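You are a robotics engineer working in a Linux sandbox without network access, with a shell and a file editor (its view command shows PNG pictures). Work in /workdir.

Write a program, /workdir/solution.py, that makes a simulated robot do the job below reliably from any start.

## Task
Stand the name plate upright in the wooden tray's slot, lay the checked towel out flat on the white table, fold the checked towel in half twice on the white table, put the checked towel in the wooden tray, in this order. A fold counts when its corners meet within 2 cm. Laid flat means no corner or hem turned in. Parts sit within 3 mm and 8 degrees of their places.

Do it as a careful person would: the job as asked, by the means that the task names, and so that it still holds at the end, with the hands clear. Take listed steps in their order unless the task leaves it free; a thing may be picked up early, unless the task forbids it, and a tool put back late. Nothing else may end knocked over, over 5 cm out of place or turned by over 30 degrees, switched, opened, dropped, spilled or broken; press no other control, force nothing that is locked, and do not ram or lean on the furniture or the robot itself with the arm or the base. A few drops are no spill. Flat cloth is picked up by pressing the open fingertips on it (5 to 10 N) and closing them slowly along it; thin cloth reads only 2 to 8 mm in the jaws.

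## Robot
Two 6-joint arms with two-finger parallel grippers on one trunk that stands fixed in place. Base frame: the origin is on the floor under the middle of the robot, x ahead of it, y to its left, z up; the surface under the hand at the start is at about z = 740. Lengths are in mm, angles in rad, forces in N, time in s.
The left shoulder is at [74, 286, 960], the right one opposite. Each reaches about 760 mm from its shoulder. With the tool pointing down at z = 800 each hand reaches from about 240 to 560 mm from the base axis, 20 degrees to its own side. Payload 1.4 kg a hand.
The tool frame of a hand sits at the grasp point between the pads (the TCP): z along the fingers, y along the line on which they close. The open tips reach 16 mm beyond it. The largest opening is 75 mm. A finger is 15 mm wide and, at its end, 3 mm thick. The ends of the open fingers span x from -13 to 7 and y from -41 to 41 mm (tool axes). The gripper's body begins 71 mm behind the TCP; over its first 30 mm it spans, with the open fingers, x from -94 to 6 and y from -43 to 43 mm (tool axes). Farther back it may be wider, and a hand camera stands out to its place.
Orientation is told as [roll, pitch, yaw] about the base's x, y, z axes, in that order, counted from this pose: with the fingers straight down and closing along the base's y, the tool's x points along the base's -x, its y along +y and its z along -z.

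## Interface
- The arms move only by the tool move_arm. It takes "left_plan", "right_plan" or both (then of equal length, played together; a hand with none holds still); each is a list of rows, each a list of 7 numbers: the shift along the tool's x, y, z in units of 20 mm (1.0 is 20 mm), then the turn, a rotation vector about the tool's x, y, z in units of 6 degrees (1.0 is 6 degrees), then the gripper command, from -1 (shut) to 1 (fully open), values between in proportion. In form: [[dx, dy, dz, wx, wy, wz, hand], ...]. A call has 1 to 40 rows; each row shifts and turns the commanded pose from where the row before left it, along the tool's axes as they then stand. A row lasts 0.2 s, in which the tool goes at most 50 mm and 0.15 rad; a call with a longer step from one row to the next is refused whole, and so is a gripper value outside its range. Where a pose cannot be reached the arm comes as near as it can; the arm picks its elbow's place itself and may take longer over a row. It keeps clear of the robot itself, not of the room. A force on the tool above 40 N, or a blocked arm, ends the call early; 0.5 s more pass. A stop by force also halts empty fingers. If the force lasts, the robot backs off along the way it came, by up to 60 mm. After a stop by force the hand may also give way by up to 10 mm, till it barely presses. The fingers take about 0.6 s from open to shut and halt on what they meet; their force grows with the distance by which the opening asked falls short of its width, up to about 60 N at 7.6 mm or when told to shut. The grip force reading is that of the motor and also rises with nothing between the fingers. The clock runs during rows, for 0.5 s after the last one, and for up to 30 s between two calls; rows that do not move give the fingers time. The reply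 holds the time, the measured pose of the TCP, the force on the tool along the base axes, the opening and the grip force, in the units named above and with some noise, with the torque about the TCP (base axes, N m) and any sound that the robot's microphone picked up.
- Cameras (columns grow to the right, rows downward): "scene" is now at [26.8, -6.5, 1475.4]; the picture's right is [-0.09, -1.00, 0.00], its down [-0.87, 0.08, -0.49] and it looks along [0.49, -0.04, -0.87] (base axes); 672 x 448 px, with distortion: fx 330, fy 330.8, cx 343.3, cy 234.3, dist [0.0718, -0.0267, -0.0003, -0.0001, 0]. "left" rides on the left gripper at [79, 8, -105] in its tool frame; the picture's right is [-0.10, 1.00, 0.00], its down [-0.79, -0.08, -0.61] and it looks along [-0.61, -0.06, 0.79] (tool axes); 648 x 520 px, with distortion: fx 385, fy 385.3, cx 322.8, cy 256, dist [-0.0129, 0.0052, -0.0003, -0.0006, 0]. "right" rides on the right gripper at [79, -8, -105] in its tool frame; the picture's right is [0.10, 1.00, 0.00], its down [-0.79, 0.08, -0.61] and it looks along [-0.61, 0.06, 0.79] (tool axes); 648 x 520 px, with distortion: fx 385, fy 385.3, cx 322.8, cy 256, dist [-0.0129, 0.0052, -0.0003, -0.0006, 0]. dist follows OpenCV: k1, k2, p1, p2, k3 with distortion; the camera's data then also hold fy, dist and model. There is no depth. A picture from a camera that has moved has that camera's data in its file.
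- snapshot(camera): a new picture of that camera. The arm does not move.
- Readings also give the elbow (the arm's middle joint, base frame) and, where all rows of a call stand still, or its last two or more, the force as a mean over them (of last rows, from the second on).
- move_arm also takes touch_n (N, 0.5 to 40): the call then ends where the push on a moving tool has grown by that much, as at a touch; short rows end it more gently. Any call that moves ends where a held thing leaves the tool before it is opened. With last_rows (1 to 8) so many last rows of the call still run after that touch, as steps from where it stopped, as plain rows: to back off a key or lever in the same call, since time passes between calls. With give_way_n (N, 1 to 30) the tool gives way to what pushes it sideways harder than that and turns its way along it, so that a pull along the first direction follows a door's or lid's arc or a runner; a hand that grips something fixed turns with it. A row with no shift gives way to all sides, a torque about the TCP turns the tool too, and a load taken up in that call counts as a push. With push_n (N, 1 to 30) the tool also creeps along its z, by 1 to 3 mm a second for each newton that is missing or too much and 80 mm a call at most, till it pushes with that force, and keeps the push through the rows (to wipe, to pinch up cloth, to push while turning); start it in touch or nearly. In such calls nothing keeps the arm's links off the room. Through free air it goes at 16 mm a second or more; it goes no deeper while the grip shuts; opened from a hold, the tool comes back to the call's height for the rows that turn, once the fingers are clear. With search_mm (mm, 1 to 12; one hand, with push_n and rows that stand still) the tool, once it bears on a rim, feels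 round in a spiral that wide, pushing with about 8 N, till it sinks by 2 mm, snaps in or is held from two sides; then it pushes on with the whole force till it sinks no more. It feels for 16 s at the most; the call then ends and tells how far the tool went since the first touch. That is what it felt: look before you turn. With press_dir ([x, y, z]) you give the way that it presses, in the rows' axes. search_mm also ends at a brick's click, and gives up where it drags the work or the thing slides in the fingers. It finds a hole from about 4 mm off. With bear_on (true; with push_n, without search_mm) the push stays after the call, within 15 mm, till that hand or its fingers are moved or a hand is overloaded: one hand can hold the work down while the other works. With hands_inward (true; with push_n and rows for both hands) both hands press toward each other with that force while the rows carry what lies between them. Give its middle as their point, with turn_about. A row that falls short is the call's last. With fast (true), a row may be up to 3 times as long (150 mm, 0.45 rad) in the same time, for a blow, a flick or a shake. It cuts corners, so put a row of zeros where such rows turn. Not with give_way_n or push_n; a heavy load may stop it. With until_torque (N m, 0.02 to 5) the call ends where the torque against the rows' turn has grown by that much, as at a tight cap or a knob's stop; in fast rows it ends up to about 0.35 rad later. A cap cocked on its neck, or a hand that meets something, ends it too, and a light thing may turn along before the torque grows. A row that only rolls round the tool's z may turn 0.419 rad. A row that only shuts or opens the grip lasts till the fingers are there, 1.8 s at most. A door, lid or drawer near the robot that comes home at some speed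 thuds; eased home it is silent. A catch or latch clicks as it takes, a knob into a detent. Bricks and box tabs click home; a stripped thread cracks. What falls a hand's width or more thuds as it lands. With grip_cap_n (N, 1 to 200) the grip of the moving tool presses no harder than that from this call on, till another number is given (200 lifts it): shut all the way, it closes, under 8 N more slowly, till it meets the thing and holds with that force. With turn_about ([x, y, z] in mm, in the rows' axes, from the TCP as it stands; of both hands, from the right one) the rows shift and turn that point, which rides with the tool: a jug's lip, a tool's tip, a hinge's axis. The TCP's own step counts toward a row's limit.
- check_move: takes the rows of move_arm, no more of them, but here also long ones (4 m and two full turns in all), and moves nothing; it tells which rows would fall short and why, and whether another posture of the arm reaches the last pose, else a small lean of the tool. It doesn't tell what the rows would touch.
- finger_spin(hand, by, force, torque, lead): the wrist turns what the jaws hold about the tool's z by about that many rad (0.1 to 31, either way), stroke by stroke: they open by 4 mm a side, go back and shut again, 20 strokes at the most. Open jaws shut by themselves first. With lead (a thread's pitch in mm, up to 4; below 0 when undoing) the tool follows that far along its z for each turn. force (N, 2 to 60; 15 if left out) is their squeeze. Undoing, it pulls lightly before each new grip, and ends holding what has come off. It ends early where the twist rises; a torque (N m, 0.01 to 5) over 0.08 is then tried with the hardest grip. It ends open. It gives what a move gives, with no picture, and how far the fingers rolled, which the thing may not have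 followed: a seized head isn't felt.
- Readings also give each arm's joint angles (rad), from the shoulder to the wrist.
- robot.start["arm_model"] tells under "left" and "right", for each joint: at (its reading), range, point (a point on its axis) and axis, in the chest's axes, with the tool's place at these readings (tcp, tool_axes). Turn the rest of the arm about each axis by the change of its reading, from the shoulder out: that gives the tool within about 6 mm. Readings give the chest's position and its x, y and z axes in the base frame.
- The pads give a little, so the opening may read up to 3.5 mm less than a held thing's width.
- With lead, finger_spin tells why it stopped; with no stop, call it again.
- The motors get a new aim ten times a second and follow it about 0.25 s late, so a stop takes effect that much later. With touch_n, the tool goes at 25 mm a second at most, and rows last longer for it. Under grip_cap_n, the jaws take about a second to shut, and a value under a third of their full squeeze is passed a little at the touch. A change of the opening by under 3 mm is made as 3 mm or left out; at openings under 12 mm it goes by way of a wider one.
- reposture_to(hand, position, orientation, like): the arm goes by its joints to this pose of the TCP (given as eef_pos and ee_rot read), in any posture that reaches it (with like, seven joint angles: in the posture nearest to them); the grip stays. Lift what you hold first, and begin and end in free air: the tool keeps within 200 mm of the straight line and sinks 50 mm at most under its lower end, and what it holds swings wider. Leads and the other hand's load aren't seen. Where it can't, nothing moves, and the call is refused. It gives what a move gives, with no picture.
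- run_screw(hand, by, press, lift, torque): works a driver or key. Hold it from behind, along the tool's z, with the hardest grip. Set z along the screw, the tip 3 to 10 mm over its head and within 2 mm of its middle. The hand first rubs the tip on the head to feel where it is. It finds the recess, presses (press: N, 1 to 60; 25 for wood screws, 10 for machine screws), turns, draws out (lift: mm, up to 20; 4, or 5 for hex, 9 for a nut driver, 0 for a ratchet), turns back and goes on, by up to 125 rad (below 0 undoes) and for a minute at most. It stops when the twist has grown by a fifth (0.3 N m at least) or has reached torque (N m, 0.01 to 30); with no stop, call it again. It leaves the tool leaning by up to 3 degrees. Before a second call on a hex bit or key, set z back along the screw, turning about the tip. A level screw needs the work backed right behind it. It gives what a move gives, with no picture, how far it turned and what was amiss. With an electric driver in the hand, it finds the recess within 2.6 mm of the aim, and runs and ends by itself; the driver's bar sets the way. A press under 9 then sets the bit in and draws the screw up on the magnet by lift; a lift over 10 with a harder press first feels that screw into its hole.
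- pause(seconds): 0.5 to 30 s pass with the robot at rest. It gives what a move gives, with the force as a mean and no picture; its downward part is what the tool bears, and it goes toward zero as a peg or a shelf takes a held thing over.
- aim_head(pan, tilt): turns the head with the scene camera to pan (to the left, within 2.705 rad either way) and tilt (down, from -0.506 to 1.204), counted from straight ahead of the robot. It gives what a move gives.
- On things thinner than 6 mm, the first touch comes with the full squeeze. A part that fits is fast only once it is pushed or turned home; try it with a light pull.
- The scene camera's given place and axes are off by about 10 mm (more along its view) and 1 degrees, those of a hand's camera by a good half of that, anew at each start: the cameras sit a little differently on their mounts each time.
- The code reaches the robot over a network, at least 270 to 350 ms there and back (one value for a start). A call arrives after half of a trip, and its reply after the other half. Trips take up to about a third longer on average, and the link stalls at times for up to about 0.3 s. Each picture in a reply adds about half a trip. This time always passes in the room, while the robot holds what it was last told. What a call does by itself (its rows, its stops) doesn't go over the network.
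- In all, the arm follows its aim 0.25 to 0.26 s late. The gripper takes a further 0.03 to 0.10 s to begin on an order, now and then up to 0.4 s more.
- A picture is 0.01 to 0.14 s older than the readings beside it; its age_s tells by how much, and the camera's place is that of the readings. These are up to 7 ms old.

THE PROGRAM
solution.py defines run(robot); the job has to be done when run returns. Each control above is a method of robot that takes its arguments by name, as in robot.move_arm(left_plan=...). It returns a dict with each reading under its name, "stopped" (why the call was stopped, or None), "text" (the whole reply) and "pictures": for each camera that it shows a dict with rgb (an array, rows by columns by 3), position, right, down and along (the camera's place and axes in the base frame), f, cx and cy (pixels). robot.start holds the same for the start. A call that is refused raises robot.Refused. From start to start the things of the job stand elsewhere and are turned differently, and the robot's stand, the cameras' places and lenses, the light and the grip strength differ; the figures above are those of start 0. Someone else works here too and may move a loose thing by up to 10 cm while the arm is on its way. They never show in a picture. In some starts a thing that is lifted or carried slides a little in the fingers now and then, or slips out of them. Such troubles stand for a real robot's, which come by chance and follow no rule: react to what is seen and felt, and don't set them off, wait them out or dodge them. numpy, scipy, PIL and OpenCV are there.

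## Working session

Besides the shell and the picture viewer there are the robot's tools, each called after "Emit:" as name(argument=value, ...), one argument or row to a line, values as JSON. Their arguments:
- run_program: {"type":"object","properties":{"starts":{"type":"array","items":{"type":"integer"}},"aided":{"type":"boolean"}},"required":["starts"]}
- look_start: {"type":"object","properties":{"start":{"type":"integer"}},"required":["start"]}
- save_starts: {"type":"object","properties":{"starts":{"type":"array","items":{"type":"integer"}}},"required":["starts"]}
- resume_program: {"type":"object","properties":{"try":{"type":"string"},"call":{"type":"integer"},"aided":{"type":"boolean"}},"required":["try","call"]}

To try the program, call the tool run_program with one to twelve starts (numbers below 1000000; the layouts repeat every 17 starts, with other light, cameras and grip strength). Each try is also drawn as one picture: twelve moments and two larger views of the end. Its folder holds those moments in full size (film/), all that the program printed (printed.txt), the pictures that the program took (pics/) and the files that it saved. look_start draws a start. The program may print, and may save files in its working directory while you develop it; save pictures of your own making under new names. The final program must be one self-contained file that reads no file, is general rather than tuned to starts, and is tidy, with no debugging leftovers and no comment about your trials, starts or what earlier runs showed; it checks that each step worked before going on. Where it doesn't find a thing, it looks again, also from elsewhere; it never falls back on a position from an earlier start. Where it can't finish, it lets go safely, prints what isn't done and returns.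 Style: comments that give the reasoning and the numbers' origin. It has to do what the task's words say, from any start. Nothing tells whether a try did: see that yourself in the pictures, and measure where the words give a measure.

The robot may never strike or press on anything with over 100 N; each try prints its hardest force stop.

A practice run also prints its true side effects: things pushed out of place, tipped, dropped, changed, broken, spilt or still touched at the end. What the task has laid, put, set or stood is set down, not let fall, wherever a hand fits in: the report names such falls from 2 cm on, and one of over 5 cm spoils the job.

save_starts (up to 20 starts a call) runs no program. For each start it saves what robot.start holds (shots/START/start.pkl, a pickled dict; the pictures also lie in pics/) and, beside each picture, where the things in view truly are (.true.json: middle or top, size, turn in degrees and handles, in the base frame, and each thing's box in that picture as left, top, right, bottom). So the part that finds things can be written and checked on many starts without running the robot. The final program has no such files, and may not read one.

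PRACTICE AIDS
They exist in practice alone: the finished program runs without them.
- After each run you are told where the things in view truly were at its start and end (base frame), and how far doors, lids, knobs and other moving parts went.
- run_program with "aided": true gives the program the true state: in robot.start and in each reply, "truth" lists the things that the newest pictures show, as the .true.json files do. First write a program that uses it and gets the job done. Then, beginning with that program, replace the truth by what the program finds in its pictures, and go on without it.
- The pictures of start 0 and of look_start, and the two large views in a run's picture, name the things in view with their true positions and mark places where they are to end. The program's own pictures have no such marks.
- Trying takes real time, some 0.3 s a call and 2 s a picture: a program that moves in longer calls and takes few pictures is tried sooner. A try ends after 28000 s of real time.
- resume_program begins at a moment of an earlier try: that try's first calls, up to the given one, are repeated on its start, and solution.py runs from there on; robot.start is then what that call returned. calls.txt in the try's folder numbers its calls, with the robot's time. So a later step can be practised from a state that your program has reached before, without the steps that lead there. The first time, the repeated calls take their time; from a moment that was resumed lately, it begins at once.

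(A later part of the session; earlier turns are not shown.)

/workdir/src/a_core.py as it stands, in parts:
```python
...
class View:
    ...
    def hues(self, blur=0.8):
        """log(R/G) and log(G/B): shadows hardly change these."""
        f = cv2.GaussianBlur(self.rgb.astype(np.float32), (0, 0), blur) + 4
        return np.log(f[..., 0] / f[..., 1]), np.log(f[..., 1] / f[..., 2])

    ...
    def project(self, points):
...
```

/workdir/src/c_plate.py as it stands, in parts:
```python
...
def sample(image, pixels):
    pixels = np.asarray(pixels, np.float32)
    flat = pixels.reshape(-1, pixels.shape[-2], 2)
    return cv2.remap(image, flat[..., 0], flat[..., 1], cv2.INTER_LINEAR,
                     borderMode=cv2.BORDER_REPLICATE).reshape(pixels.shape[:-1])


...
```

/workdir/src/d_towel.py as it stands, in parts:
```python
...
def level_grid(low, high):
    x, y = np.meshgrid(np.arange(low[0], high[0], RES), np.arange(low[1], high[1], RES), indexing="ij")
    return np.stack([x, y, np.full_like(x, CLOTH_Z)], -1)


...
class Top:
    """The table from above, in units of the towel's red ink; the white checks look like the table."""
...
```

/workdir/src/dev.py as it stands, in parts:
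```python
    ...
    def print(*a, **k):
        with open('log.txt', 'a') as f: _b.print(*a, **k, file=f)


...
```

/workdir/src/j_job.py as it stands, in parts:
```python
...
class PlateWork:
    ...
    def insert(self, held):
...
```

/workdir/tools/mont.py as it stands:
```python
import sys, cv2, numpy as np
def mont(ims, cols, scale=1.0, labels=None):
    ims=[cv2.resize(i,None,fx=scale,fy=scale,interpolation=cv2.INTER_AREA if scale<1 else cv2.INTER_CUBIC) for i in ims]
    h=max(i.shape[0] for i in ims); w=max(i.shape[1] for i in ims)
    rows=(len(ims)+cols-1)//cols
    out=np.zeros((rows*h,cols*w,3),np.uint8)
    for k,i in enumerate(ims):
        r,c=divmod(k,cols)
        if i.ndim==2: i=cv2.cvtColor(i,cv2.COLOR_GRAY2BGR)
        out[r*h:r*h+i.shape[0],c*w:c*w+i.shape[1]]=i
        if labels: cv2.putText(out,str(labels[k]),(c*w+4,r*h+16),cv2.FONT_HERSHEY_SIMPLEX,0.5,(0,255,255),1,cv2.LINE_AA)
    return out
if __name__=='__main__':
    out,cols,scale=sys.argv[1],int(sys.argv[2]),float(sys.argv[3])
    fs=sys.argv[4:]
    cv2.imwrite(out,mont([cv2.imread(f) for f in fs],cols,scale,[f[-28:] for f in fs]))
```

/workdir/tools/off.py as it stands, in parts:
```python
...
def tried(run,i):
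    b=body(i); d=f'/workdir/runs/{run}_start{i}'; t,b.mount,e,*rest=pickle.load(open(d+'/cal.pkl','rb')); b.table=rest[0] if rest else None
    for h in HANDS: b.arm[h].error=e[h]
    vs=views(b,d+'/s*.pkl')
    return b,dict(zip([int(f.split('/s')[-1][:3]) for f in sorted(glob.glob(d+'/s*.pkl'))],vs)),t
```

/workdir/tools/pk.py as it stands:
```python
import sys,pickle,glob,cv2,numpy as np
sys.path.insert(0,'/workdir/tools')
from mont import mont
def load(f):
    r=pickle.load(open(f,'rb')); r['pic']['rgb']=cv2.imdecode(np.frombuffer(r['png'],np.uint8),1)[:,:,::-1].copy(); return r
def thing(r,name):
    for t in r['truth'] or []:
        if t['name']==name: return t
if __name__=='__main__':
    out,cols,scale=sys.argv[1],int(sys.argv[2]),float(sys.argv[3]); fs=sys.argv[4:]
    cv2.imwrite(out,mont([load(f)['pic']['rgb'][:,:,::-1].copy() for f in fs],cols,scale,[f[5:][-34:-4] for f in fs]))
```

```bash
cd /workdir; ls runs/151_start78/s1[6-7]*.pkl runs/151_start81/s2[3-6]*.pkl | tr '\n' ' '; grep -n "offset" runs/151_start78/log.txt | sed -n 8,30p | cut -c1-120; python tools/pk.py /tmp/a.png 4 0.6 runs/151_start78/s163*.pkl runs/151_start78/s16[4-9]*.pkl runs/151_start78/s170*.pkl runs/151_start81/s231*.pkl runs/151_start81/s24*.pkl runs/151_start81/s25*.pkl runs/151_start75/s221*.pkl
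```

```text
runs/151_start78/s163_scene.pkl runs/151_start78/s165_left.pkl runs/151_start78/s166_right.pkl runs/151_start78/s168_left.pkl runs/151_start78/s169_right.pkl runs/151_start78/s172_scene.pkl runs/151_start78/s174_left.pkl runs/151_start78/s175_right.pkl runs/151_start78/s177_scene.pkl runs/151_start78/s178_scene.pkl runs/151_start81/s231_scene.pkl runs/151_start81/s233_right.pkl runs/151_start81/s235_right.pkl runs/151_start81/s237_left.pkl runs/151_start81/s239_left.pkl runs/151_start81/s241_left.pkl runs/151_start81/s242_right.pkl runs/151_start81/s244_left.pkl runs/151_start81/s245_right.pkl runs/151_start81/s258_scene.pkl runs/151_start81/s264_scene.pkl runs/151_start81/s266_left.pkl runs/151_start81/s268_left.pkl 44:   offset [6. 6.] 0.91 70
53:   offset [-6.  0.] 0.76 240
54:   offset [-2.  0.] 0.93 240
55:   offset [-4. -6.] 0.75 70
59:   offset [-6.  2.] 0.76 240
66:   offset [-8.  4.] 0.76 240
70:   offset [-8.  4.] 0.76 240
73:   offset [ 2. 18.] 0.84 70
82:   offset [-4. 14.] 0.81 70
94:   offset [ 4. 18.] 0.92 70
95:   offset [18. -2.] 0.90 70
96:   offset [ 4. 18.] 0.85 70
97:   offset [ 4. 18.] 0.91 70Traceback (most recent call last):
  File "/workdir/tools/pk.py", line 11, in <module>
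    cv2.imwrite(out,mont([load(f)['pic']['rgb'][:,:,::-1].copy() for f in fs],cols,scale,[f[5:][-34:-4] for f in fs]))
                          ~~~~^^^
  File "/workdir/tools/pk.py", line 5, in load
    r=pickle.load(open(f,'rb')); r['pic']['rgb']=cv2.imdecode(np.frombuffer(r['png'],np.uint8),1)[:,:,::-1].copy(); return r
                  ~~~~^^^^^^^^
FileNotFoundError: [Errno 2] No such file or directory: 'runs/151_start78/s170*.pkl'
```

View /tmp/a.png

```text
The path /tmp/a.png does not exist. Please provide a valid path.
```

```bash
cd /workdir; cat src/d_towel.py
```

```text
# ---------------------------------------------------------------- seeing the table and the towel

TABLE_SIZE = vec(590, 1070)       # as measured, like the towel's size
CHECK = 20.0                      # the towel is 22 by 16 checks
TOWEL = vec(440, 320)
CLOTH_Z = TABLE_Z + 1.5
RES = 2.0                         # mm a pixel in top views, about the scene camera's resolution


def level_grid(low, high):
    x, y = np.meshgrid(np.arange(low[0], high[0], RES), np.arange(low[1], high[1], RES), indexing="ij")
    return np.stack([x, y, np.full_like(x, CLOTH_Z)], -1)


def find_table(view, tray):
    """The table top's (low, high) corners. It stands square to the robot, so each edge is a line with a
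    gradient nearly all along it. The stand hides the near edge, which follows from the depth."""
    grid = level_grid((200, -1100), (1100, 1100))
    x, y = grid[:, 0, 0], grid[0, :, 1]
    red, yellow = view.hues(0.5)
    layers = [sample(image, view.project(grid)) for image in (np.log(view.rgb[..., 1] + np.float32(10)), 3 * red, 3 * yellow)]

    def edges(axis, part):
        slopes = [ndimage.gaussian_filter(layer, np.roll((2, 6), axis), order=np.roll((1, 0), axis)) for layer in layers]
        return np.percentile(np.linalg.norm(slopes, axis=0)[part], 20, axis=1 - axis)

    back = edges(0, np.s_[:, np.abs(y - tray[1] + np.sign(tray[1]) * 250) < 300]) * (np.abs(x - tray[0] - 300) < 180)
    far = x[np.argmax(back > 0.7 * back.max())]
    sides = edges(1, (x > far - 400) & (x < far - 15))
    pairs = sides * np.interp(y + TABLE_SIZE[1], y, ndimage.maximum_filter1d(sides, 21), right=0)
    right = y[np.argmax(pairs * (np.abs(y + TABLE_SIZE[1] / 2 - tray[1]) < TABLE_SIZE[1] / 2 - 70))]
    return vec(far - TABLE_SIZE[0], right), vec(far, right + TABLE_SIZE[1])


class Top:
    """The table from above, in units of the towel's red ink; the white checks look like the table."""

    def __init__(self, view, table, tray):
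        self.view, self.low = view, table[0] - 30
        grid = level_grid(self.low, table[1] + 30)
        self.points, pixels = grid[..., :2], view.project(grid)
        behind = view.on_level(pixels, RIM_Z + 30)
        on_tray = [(np.abs(into(tray, p)) < TRAY_HALF + (25, 8)).all(-1) for p in (grid, behind)]
        self.seen = (view.inside(pixels, 2) & (sample(view.hidden().astype(np.float32), pixels) < 0.5) &
                     (sample(view.rgb[..., 0], pixels) > 28) & ~on_tray[0] & ~on_tray[1] &
                     ((self.points > table[0] - 5) & (self.points < table[1] + 5)).all(-1))
        red = sample(view.hues(0.5)[0], pixels)
        # Against the table, log(R/G) measures 0.27 more on pink checks and 0.93 more on red ones.
        ink = np.interp(red - np.percentile(red[self.seen], 20), (0.03, 0.27, 0.5, 0.93), (0, 1, 1.5, 2))
        self.ink = (ink * self.seen).astype(np.float32)
        self.cloth = self.outline()

    def outline(self):
        """The patch that holds the most red checks, with the white ones filled in."""
        inked = cv2.morphologyEx((self.ink > 0.7).astype(np.uint8), cv2.MORPH_OPEN, np.ones((3, 3), np.uint8))
        closed = cv2.morphologyEx(inked, cv2.MORPH_CLOSE, cv2.getStructuringElement(cv2.MORPH_ELLIPSE, (21, 21)))
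        labels, _ = ndimage.label(ndimage.binary_fill_holes(closed))
        reds = np.bincount(labels.ravel(), ((self.ink > 1.6) & (labels > 0)).ravel())
        return (labels == reds.argmax()) & (reds.max() > 100)

    def share(self):
        return self.cloth.sum() * RES ** 2 / TOWEL.prod()

    def at(self, points, image=None):
        image = self.ink if image is None else image.astype(np.float32)
        return sample(image, ((points - self.low) / RES)[..., ::-1])

    def inner(self, depth):
        """The points that lie at least that deep inside the outline."""
        return self.points[cv2.distanceTransform(self.cloth.astype(np.uint8), cv2.DIST_L2, 5) * RES >= depth]

    def bare(self, clearance):
        """The points with nothing but table that far round them."""
        free = (self.seen & ~self.cloth).astype(np.uint8)
        return self.points[cv2.distanceTransform(free, cv2.DIST_L2, 5) * RES >= clearance]

    def offset(self, other, point, guess, radius, reach):
        """Where the cloth that lies round point here lies in the other view: the shift, within reach of
        guess, and how alike the two then look (0 to 1)."""
        half, more = int(radius / RES), int(reach / RES)
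        patch, window = (point + cells((-n, -n), (n + 1, n + 1)) * RES for n in (half, half + more))
        ours, weight = self.at(patch), self.at(patch, self.seen) * (np.linalg.norm(patch - point, axis=-1) < radius)
        theirs, seen = other.at(window + guess), other.at(window + guess, other.seen)
        sums = [cv2.matchTemplate(np.float32(a * seen), np.float32(b * weight), cv2.TM_CCORR)
                for a, b in ((theirs, ours), (theirs ** 2, 1), (1, ours ** 2))]
        likeness = sums[0] / np.sqrt(np.maximum(sums[1] * sums[2], 1.0))
        best = np.array(np.unravel_index(likeness.argmax(), likeness.shape))
        print("   offset", guess + (best - more) * RES, "%.2f" % likeness.max(), radius)
        return guess + (best - more) * RES, likeness.max()

    def within(self, tip, reach):
        """The point that lies deepest in the outline within reach of tip: at a corner, on its bisector."""
        depth = cv2.distanceTransform(self.cloth.astype(np.uint8), cv2.DIST_L2, 5)
        depth[np.linalg.norm(self.points - tip, axis=-1) > reach] = 0
        return self.points.reshape(-1, 2)[depth.argmax()] if depth.max() > 0 else tip

    def ends(self, worth, count):
        """The points of the towel, 90 mm or more apart, for which worth, a function of points, is highest."""
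        points, found = self.inner(1), []
        while len(points) and len(found) < count:
            found.append(points[np.argmax(worth(points))])
            points = points[np.linalg.norm(points - found[-1], axis=1) > 90]
        return found

    def extent(self, frame, low, high, grazing=False):
        """The box, in that frame, round all ink between low and high; None if there is next to none. At a
        grazing angle the cloth is too pale for an outline, so the threshold then goes by the deepest red in view."""
        pale = ndimage.binary_opening(self.ink > max(self.ink.max() / 4, 0.35), np.ones((3, 3)))
        points = into(frame, self.points[pale if grazing else self.cloth & (self.ink > 0.6)])
        points = points[((points > low) & (points < high)).all(1)]
        return np.percentile(points, (0.5, 99.5), axis=0) + [[-RES / 2], [RES / 2]] if len(points) > 100 else None

    def grain(self, point):
        """The heading of the threads round point, to a quarter turn: the checks' edges run along them."""
        slopes = as_complex(np.stack(np.gradient(ndimage.gaussian_filter(self.ink, 1)), -1))
        slopes = slopes[self.seen & (np.linalg.norm(self.points - point, axis=-1) < 35)]
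        return float(np.angle((np.abs(slopes) * np.exp(4j * np.angle(slopes))).sum()) / 4)

    def stripe(self, frame, low, high):
        """Where along that frame's x, to a period, the middle of an inked stripe lies between low and high."""
        points = out_of(frame, np.mgrid[low[0]:high[0]:RES, low[1]:high[1]:RES].transpose(1, 2, 0))
        seen = self.at(points, self.seen) > 0.9
        ink = (self.at(points) - (self.at(points) * seen).sum(0) / np.maximum(seen.sum(0), 1)) * seen
        return np.angle((ink * np.exp(1j * np.pi * into(frame, points)[..., 0] / CHECK)).sum()) * CHECK / np.pi

    def reds(self):
        """The middles of the red checks."""
        smooth = ndimage.gaussian_filter(self.ink, 4 / RES)
        peaks = self.points[(smooth == ndimage.maximum_filter(smooth, 9)) & (smooth > 1.35) & self.cloth]
        if not len(peaks):
            return peaks
        around = np.mgrid[-14:15:2, -14:15:2].reshape(2, -1).T
        around = around[np.linalg.norm(around, axis=1) < 15]
        for _ in range(3):
            weights = np.clip(self.at(peaks[:, None] + around) - 1.2, 1e-3, 0.5)
            peaks = peaks + weights @ around / weights.sum(1, keepdims=True)
        return peaks

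    def sheets(self, reds=None):
        """The open parts of the towel, the largest first. Each starts from two red checks, if possible with a third at a right angle."""
        reds = self.reds() if reds is None else reds
        z = as_complex(reds)
        seeds, found, used = [], [], set()
        for i, j in zip(*np.nonzero(np.abs(np.abs(z - z[:, None]) - 2 * CHECK) < 5)):
            step = z[j] - z[i]
            seeds.append((abs(abs(step) - 2 * CHECK) + min(np.abs(z - z[i] - 1j * step).min(), 8), i, np.angle(step)))
        for _, i, angle in sorted(seeds):
            if i not in used:
                found.append(Sheet(self, reds, i, angle))
                used.update(found[-1].members)
        found.sort(key=lambda sheet: -len(sheet.members))
        return [sheet for k, sheet in enumerate(found)
                if all(np.isin(sheet.members, larger.members).mean() < 0.5 for larger in found[:k])]


def reds_in_tray(view, tray):
    """The area of red checks, in mm2, that shows inside the tray and round its rim. Their
    log(R/G) exceeds log(G/B) by 0.55; on the wood it falls short by 0.1."""
    places = cells((-95, -75), (96, 76)) * RES
    red, yellow = view.hues(0.5)
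    points = out_of(tray, places)
    reds = sample(red - yellow, view.project(np.dstack([points, np.full(points.shape[:2], RIM_Z - 8)]))) > 0.3
    inside = (np.abs(places) < TRAY_HALF + 4).all(-1)
    return (reds & inside).sum() * RES ** 2, (reds & ~inside).sum() * RES ** 2


def as_complex(points):
    return np.asarray(points, float) @ (1, 1j)


def cells(low, high):
    return np.mgrid[low[0]:high[0], low[1]:high[1]].transpose(1, 2, 0)


def on_towel(points):
    return ((points > 0) & (points < TOWEL)).all(-1)


Corner = namedtuple("Corner", "flaw frame")       # frame: (x, y, yaw), with the cloth in its first quadrant
CORNERS = [vec(x * TOWEL[0], y * TOWEL[1], k * np.pi / 2) for k, (x, y) in enumerate(((0, 0), (1, 0), (1, 1), (0, 1)))]
ROUND_CORNER = (cells((-1, -1), (3, 3)).reshape(-1, 2) + 0.5) * CHECK      # 3 by 3 checks and the table next to them
CLEAN = 0.36        # a corner that lies flat has a flaw of 0.05 to 0.3, one with a check missing over 0.55


class Sheet:
    """An open part of the towel, followed from red check to red check. Places on the cloth are
    counted in mm from corner 0, with x along a long hem."""

    def __init__(self, top, reds, seed, angle):
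        self.top, self.turn = top, np.exp(1j * angle)
        self.members, self.on_cloth, self.on_table = [seed], np.zeros((1, 2)), reds[[seed]]
        steps = 2 * CHECK * np.array([(1, 0), (0, 1), (-1, 0), (0, -1)])
        while True:
            nexts, joined = np.unique((self.on_cloth[:, None] + steps).reshape(-1, 2), axis=0, return_counts=True)
            misses = as_complex(reds) - as_complex(self.place(nexts))[:, None]
            back = as_complex(self.on_table)[np.linalg.norm(nexts[:, None] - self.on_cloth, axis=-1).argmin(1)]
            misses /= np.exp(1j * np.angle(back - as_complex(self.place(nexts)) + 1e-9))[:, None]
            # A ridge brings the next check nearer, but hardly takes it aside.
            gaps = np.hypot(misses.real / np.where(misses.real > 0, 2.5, 1), misses.imag) / np.minimum(joined, 1.5)[:, None]
            gaps[:, self.members] = gaps[np.isin(as_complex(nexts), as_complex(self.on_cloth))] = np.inf
            fits = gaps.min(1) < min(gaps.min() + 1.5, 5.5)       # the surest ones first
            if not fits.any():
                break
            self.members += list(gaps.argmin(1)[fits])
            self.on_cloth, self.on_table = np.vstack([self.on_cloth, nexts[fits]]), reds[self.members]
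        self.find_hems()
        self.corners = [Corner(self.flaws(out_of(corner, ROUND_CORNER)), self.frames(corner[:2]) + (0, 0, corner[2]))
                        for corner in CORNERS]

    def frames(self, points):
        """Where these places of the cloth lie and how it is turned there: a rigid fit to the checks near each."""
        m, z, q = as_complex(self.on_cloth), as_complex(self.on_table), as_complex(points)[..., None]
        squares = np.abs(q - m) ** 2
        wide, close = (np.exp((squares.min(-1, keepdims=True) - squares) / (2 * s * s)) for s in (70, 25))
        wide, close = wide / wide.sum(-1, keepdims=True), close / close.sum(-1, keepdims=True)
        turn = (wide * (z - (wide @ z)[..., None]) * np.conj(m - (wide @ m)[..., None])).sum(-1) + 20 * self.turn
        place = close @ z + turn / np.abs(turn) * (q[..., 0] - close @ m)
        return np.stack([place.real, place.imag, np.angle(turn)], -1)

    def place(self, points):
        return self.frames(points)[..., :2]

    def pattern(self, points):
        """Two sets of stripes add up to 0 (white), 1 (pink) or 2 (red)."""
        return (np.abs(wrap(points - self.on_cloth[0], 2 * CHECK)) < CHECK / 2).sum(-1)

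    def find_hems(self):
        """Lays the towel's rectangle at the place that looks most like a corner and takes in most checks."""
        options = []
        for turn in np.arange(4) * np.pi / 2:
            tips = (self.on_cloth[:, None] - out_of(vec(0, 0, turn), (cells((0, 0), (2, 2)) + 0.5) * CHECK).reshape(-1, 2))
            tips = tips.reshape(-1, 2)
            flaws = self.flaws(tips[:, None] + out_of(vec(0, 0, turn), ROUND_CORNER))
            for k in np.argsort(flaws)[:4]:
                for frame in (np.r_[tips[k], turn], np.r_[out_of(np.r_[tips[k], turn], (TOWEL[1], 0)), turn + np.pi / 2]):
                    checks = into(frame, self.on_cloth)       # in doubt, the hem that shows more is the long one
                    options.append((on_towel(checks).sum() - 30 * min(flaws[k], 0.5) - flaws[k] + np.ptp(checks[:, 0]) / 1e4, frame))
        frame = max(options, key=lambda option: option[0])[1]
        self.on_cloth, self.turn = into(frame, self.on_cloth).round(), self.turn * np.exp(1j * frame[2])

    def errors(self, points, inside, unseen=0.6):
        """How far the ink at these places is from the expected one; a check that is missing is off by 1 or 2."""
        places = self.place(points)
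        return np.where(self.top.at(places, self.top.seen) > 0.5,
                        np.abs(self.top.at(places) - self.pattern(points) * inside), unseen)

    def flaws(self, points):
        """The three worst errors round a corner. The fingers often hide the outer checks, which is no flaw by itself."""
        errors = self.errors(points, ROUND_CORNER.min(1) > 0, np.where(ROUND_CORNER.max(1) < 2 * CHECK, 0.47, 0.3))
        return np.sqrt(np.mean(np.sort(errors)[..., -3:] ** 2, -1))

    def faults(self):
        """For each of the towel's checks, whether it is not where it belongs."""
        checks = (cells((0, 0), np.int32(TOWEL / CHECK)) + 0.5) * CHECK
        return self.errors(checks, 1) > 0.6

    def insets(self, k):
        """How far from its two ends the hem that starts at corner k first lies open for three checks, on bare table."""
        count = int(TOWEL[k % 2] / CHECK)
        checks = (cells((0, -1), (count, 3)) + 0.5) * CHECK
        good = (self.errors(out_of(CORNERS[k], checks), checks[..., 1] > 0) < 0.6).all(1)
        starts = np.flatnonzero(np.convolve(good, np.ones(3), "valid") == 3)
        return CHECK * (vec(starts[0], count - 3 - starts[-1]) if len(starts) else vec(count, count))

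    def scale(self):
        """How large a mm of flat cloth shows, along and across: the camera's calibration leaves about 2 percent."""
        steps, runs = self.on_cloth[:, None] - self.on_cloth, np.linalg.norm(self.on_table[:, None] - self.on_table, axis=-1)
        return vec(*(np.median(np.r_[runs[(steps == step).all(-1)] / (2 * CHECK), 1.0]) for step in 2 * CHECK * np.eye(2)))

    def slack(self):
        """By how much the shortest of the four hems is too short: ridges take that up."""
        tips = np.array([corner.frame[:2] for corner in self.corners])
        return float(np.max(np.tile(TOWEL * self.scale(), 2) - np.linalg.norm(np.roll(tips, -1, 0) - tips, axis=1)))

    def white_corner(self):
        return int(np.argmin([self.pattern(out_of(corner, (CHECK / 2, CHECK / 2))) for corner in CORNERS]))

    def tip_ink(self, k, close, shift):
        """How much ink a close view shows at the tip of corner k, against the same piece of each hem two checks on."""
        tip, shares = cells((2, -4), (16, 5)).reshape(-1, 2) * 2 + 1.0, []
        for order in (1, -1):
            pieces = (out_of(CORNERS[k], (tip + (on, 0))[:, ::order]) for on in (0, 2 * CHECK))
            ours, usual = (close.at(self.place(piece) + shift).sum() for piece in pieces)
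            shares.append(ours / max(usual, 10))
        print("   nick", k, "%.2f %.2f" % tuple(shares))
        return np.mean(shares)

    def outline(self):
        """The frame (x, y, yaw) in the middle of all that shows ink, and its size along and across the checks."""
        frame = self.frames(self.on_cloth.mean(0))
        points = into(frame, self.top.points[self.top.cloth & (self.top.ink > 0.6)])
        low, high = np.percentile(points, (0.2, 99.8), axis=0)
        return np.r_[out_of(frame, (low + high) / 2), frame[2]], (high - low + RES) / self.scale()
```

```bash
cd /workdir; python tools/pk.py /tmp/a.png 4 0.7 runs/151_start78/s16[3-9]*.pkl runs/151_start81/s231*.pkl runs/151_start81/s24[45]*.pkl runs/151_start81/s258*.pkl runs/151_start75/s221*.pkl runs/151_start75/s20[0-9]*.pkl; grep -h "offset.* 240" runs/1[45]*_start*/log.txt | awk '{print $(NF-1)}' | sort | uniq -c | head -12 | tr '\n' ' '; echo; grep -h "offset.* 70" runs/1[45]*_start*/log.txt | awk '{print $(NF-1)}' | sort | uniq -c | head -22 | tr '\n' ' '
```

```text
      4 0.76       1 0.91       2 0.92      12 0.93      14 0.94      40 0.95      80 0.96     133 0.97      93 0.98       4 0.99 
      1 0.57       1 0.62       1 0.63       1 0.66       1 0.69       1 0.70       1 0.73       1 0.74       3 0.75       3 0.76       3 0.77       4 0.78       6 0.79       6 0.80       3 0.81       4 0.82       5 0.83      11 0.84       6 0.85       5 0.86       5 0.87       9 0.88 
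```

View /tmp/a.png

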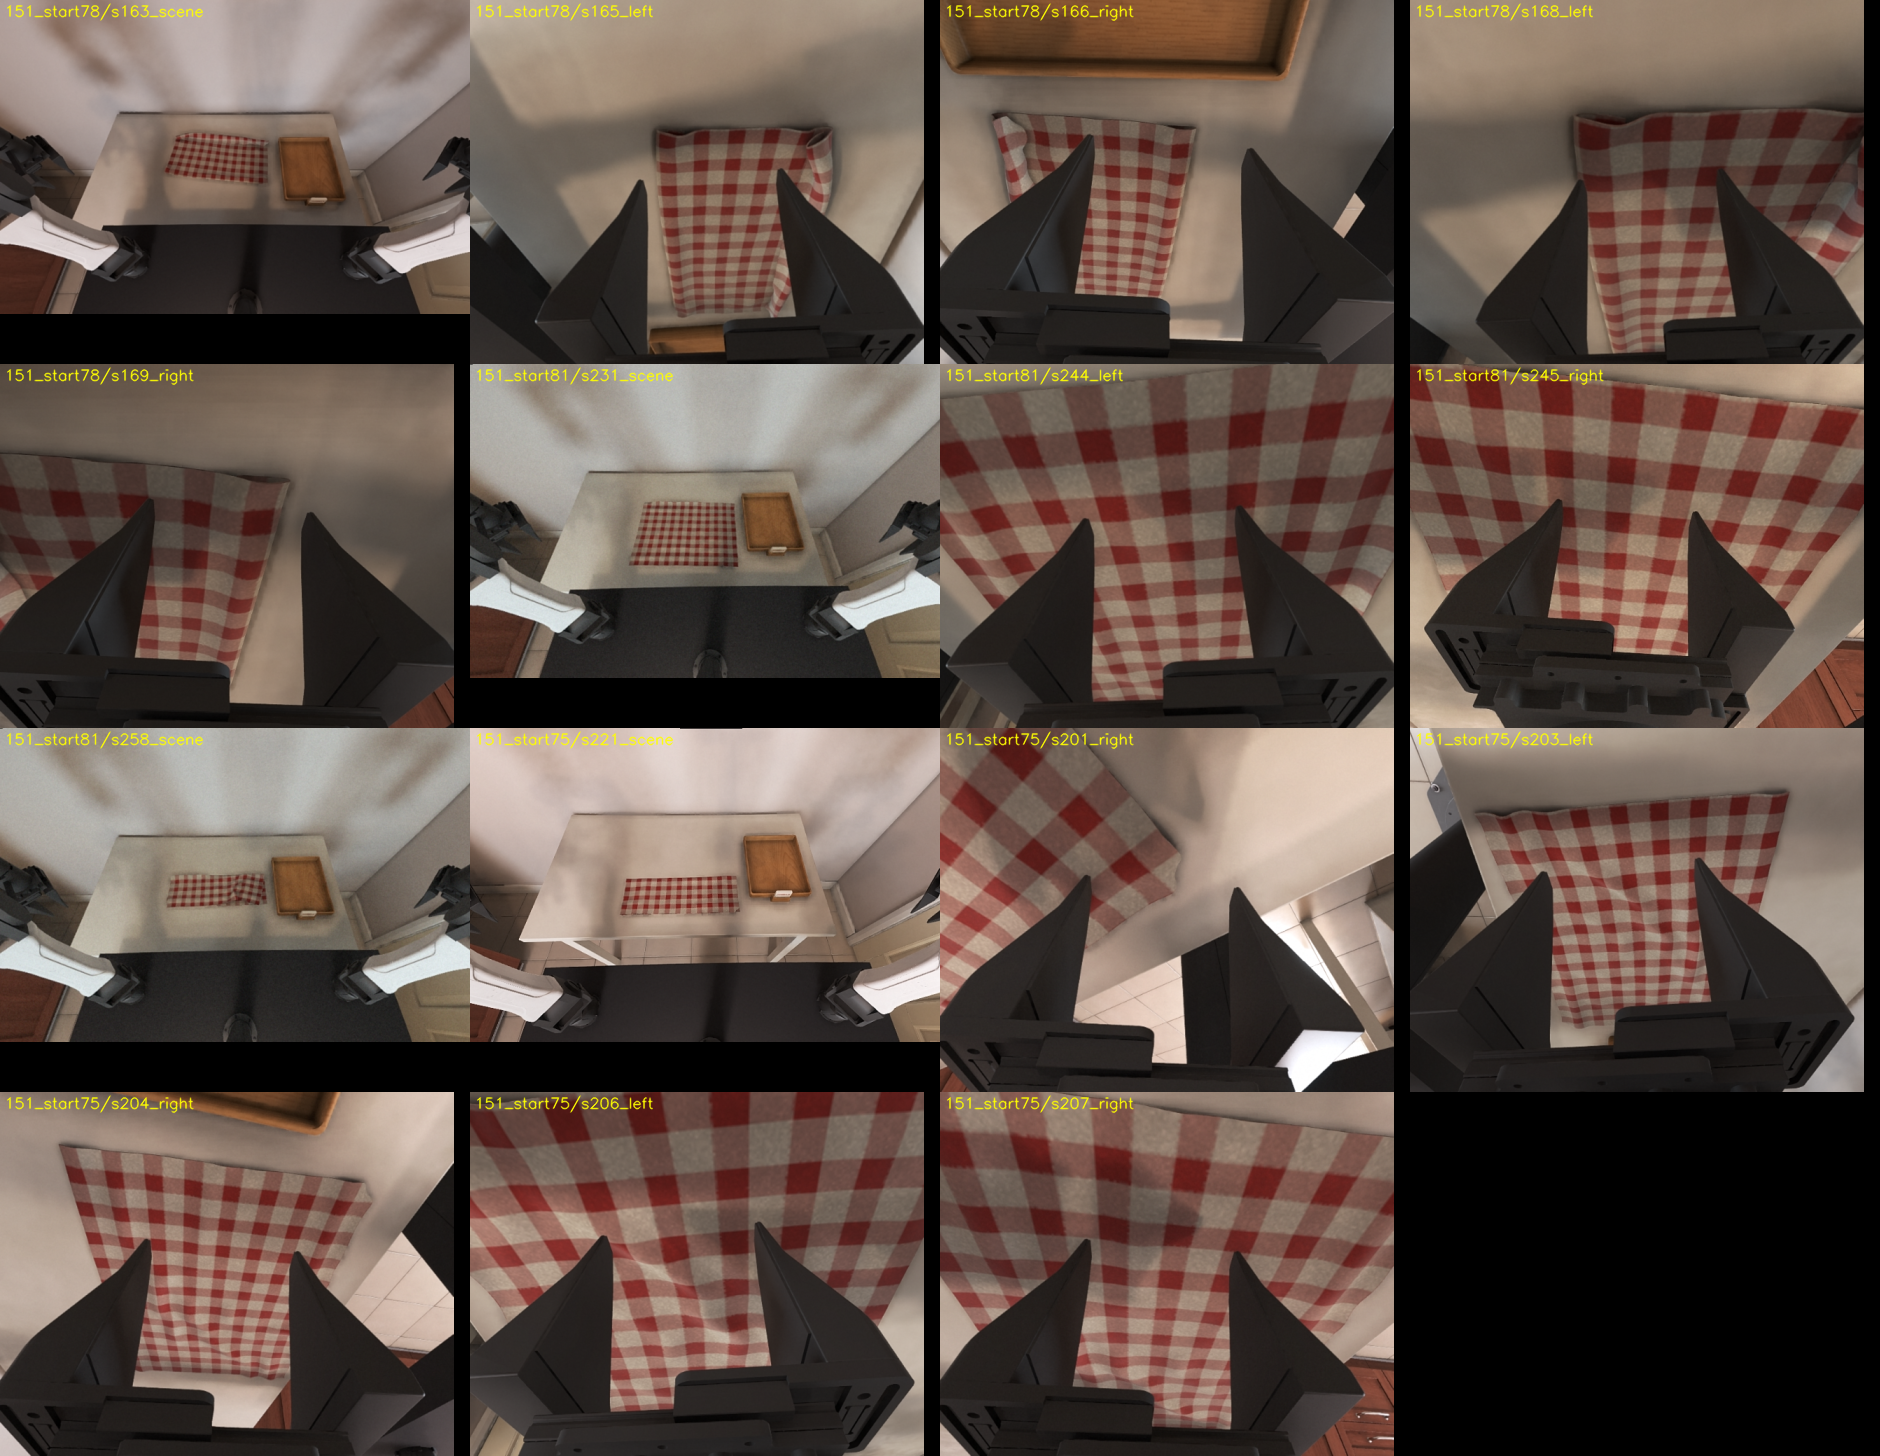

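```bash
cd /workdir; cat tools/off.py | head -40; grep -n "def hues" -A12 src/a_core.py; cat tools/mock.py | head -30
```

```text
"""offline helpers: the program's namespace and a Body without a robot"""
import sys,glob,pickle,types; sys.path.insert(0,'/workdir/tools')
from pk import load,thing
from mont import mont
src=''.join(open(f).read() for f in sorted(glob.glob('/workdir/src/[a-z]_*.py')))
exec(compile(src,'sol','exec'),globals())
np.set_printoptions(precision=1,suppress=True,linewidth=220)
def body(i=0):
    return Body(types.SimpleNamespace(start=pickle.load(open(f'/workdir/shots/{i%17}/start.pkl','rb'))))
def views(b,pat):
    rs=[load(f) for f in sorted(glob.glob(pat))]
    vs=[b.correct(View(r['pic'],r['cam'])) for r in rs]
    for v,r in zip(vs,rs):
        v.rec=r
        if v.camera in HANDS: v.opening=r['state'].get(v.camera+'_grip_width',75)
    return vs
def dots(v,uv,col=(0,255,0),im=None,r=1):
    im=v.rgb[:,:,::-1].copy() if im is None else im
    for p in np.reshape(uv,(-1,2)): cv2.circle(im,(int(p[0]*8),int(p[1]*8)),r*8,col,-1,cv2.LINE_AA,3)
    return im
def calibrated(i,run='024'):
    cal=pickle.load(open('/workdir/tmp/cal.pkl','rb')); b=body(i); t,b.mount,e=cal[i]
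    for h in HANDS: b.arm[h].error=e[h]
    vs=views(b,f'/workdir/runs/{run}_start{i}/s*.pkl')
    for h in HANDS: b.fingers[h]=find_fingers([v for v in vs[:9] if v.camera==h])[1]
    return b,[b.correct(v) for v in vs],t
def plane(v,o,a,c,ha,hc,res):
    A,C=np.meshgrid(np.arange(-ha,ha+1e-6,res),np.arange(-hc,hc+1e-6,res))
    uv=v.project(o+A[...,None]*a+C[...,None]*c).astype(np.float32)
    return cv2.remap(v.rgb[:,:,::-1].copy(),uv[...,0],uv[...,1],cv2.INTER_CUBIC)
def tried(run,i):
    b=body(i); d=f'/workdir/runs/{run}_start{i}'; t,b.mount,e,*rest=pickle.load(open(d+'/cal.pkl','rb')); b.table=rest[0] if rest else None
    for h in HANDS: b.arm[h].error=e[h]
    vs=views(b,d+'/s*.pkl')
    return b,dict(zip([int(f.split('/s')[-1][:3]) for f in sorted(glob.glob(d+'/s*.pkl'))],vs)),t
196:    def hues(self, blur=0.8):
197-        """log(R/G) and log(G/B): shadows hardly change these."""
198-        f = cv2.GaussianBlur(self.rgb.astype(np.float32), (0, 0), blur) + 4
199-        return np.log(f[..., 0] / f[..., 1]), np.log(f[..., 1] / f[..., 2])
200-
201-    def hidden(self):
202-        """The pixels that a hand camera's own fingers and gripper cover, with a margin."""
203-        mask = np.zeros(self.rgb.shape[:2], np.uint8)
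204-        if self.tool is not None:
205-            p, R = self.tool
206-            for side in (-1, 1):
207-                finger = [(x, side * (self.opening / 2 + y), z) for x, y, z in
208-                          ((7, 0, 16), (7, 3, 16), (-13, 0, 16), (7, 27, -50), (-50, 0, -60), (7, 0, -75), (7, 20, -75))]
"""kinematic dry run of the folding stage on every layout"""
import sys; sys.path.insert(0,'/workdir/tools')
from off import *
import off, traceback
G=off.__dict__
G['V']={}
for n in ('dev_fold','dev_see','dev_pinch','dev_state','blame'): G[n]=lambda *a,**k:None
G['print']=lambda *a,**k:None
import builtins; say=builtins.print
class FakeTop:
    def grain(s,p): return 0
def trial(x0,y0):
    b=body(0); st=Station.__new__(Station); st.body=b; st.near='right'; st.tray=vec(x0+285,y0-112,0); st.table=(vec(x0,y0+788-1070),vec(x0+590,y0+788))
    b.robot.n=0
    f=Folding(st); bad={}
    def play(paths,**o):
        who=(['top']+[x.name+':%d'%x.lineno for x in traceback.extract_stack() if x.name not in('play','move','trial','<module>','hover','jaws')])[-1]
        for h,path in paths.items():
            for p,R,g in path:
                m=b.arm[h].margin(p,R); hull=p+HAND_HULL@R.T; c=(hull[:,2]-f.floor(hull)).min()
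                q=b.arm[h].joints(p,R); P=np.array(b.arm[h].points(q)[2:]) if q is not None else np.ones((1,3))*999; d=np.hypot(np.maximum(P[:,0]-160,0),np.maximum(np.abs(P[:,2]-872)-22,0)).min()
                if (m<0.04 or c<5 or d<40) and not who.startswith('stow'):
                    k=(who,h); bad[k]=tuple(np.minimum(bad.get(k,(9,999,999)),(round(m,2),round(c),round(d))))
            b.told[h]=path[-1][:2]; b.grip[h]=path[-1][2]
    b.play=play; b.reading=lambda h:b.told[h]; b.width=lambda h:4.0; b.now=dict(b.now)
    f.level=lambda *a:None
    f.press=lambda poses,t:b.move({h:f.pressed(h,*p) for h,p in poses.items()})
    f.match=lambda spots,top:({h:vec(0,0) for h in spots},(f.peer(spots,150),f.peer(spots,30))[1])
    class T:
        def extent(s,fr,lo,hi,g=0): return np.array([[-50,-30],[0,30.]])
```

```bash
cd /workdir; cat > /tmp/ink.py <<'E'
import sys; sys.path.insert(0,'/workdir/tools')
from off import *
b,vs,t=tried('151',78)
ims=[];names=[]
for k in (163,165,166,168,169):
    v=vs[k]; T=Top(v,b.table,t)
    red,yel=v.hues(0.5)
    ims+= [cv2.cvtColor(np.uint8(np.clip(T.ink*100+T.seen*30,0,255)),cv2.COLOR_GRAY2BGR), cv2.cvtColor(np.uint8(np.clip(red*200+20,0,255)),cv2.COLOR_GRAY2BGR), cv2.cvtColor(np.uint8(np.clip(yel*200+20,0,255)),cv2.COLOR_GRAY2BGR), cv2.cvtColor(np.uint8(np.clip((red-yel)*200+40,0,255)),cv2.COLOR_GRAY2BGR)]
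    names+=['ink%d'%k,'red','yel','r-y']
    px=v.project(level_grid(T.low,b.table[1]+30)); r=sample(red,px)[T.seen]; y=sample(yel,px)[T.seen]
    print(k,np.percentile(r,(5,20,35,50,65,80,95)).round(2).tolist(),np.percentile(r-y,(5,20,35,50,65,80,95)).round(2).tolist())
cv2.imwrite('/tmp/a.png',mont(ims,4,0.6,names))
E
python /tmp/ink.py
```

```text
163 [0.11, 0.13, 0.14, 0.16, 0.18, 0.21, 0.53] [0.02, 0.03, 0.03, 0.04, 0.05, 0.08, 0.36]
165 [0.05, 0.08, 0.1, 0.12, 0.14, 0.24, 0.47] [-0.04, -0.02, -0.01, -0.0, 0.02, 0.06, 0.33]
166 [0.08, 0.11, 0.14, 0.15, 0.16, 0.33, 0.74] [-0.01, -0.01, -0.0, 0.0, 0.02, 0.2, 0.62]
168 [0.08, 0.1, 0.12, 0.14, 0.15, 0.3, 0.69] [-0.03, -0.02, -0.0, 0.02, 0.04, 0.16, 0.58]
169 [0.09, 0.12, 0.14, 0.15, 0.2, 0.33, 0.78] [-0.01, -0.0, 0.0, 0.01, 0.06, 0.2, 0.67]
```

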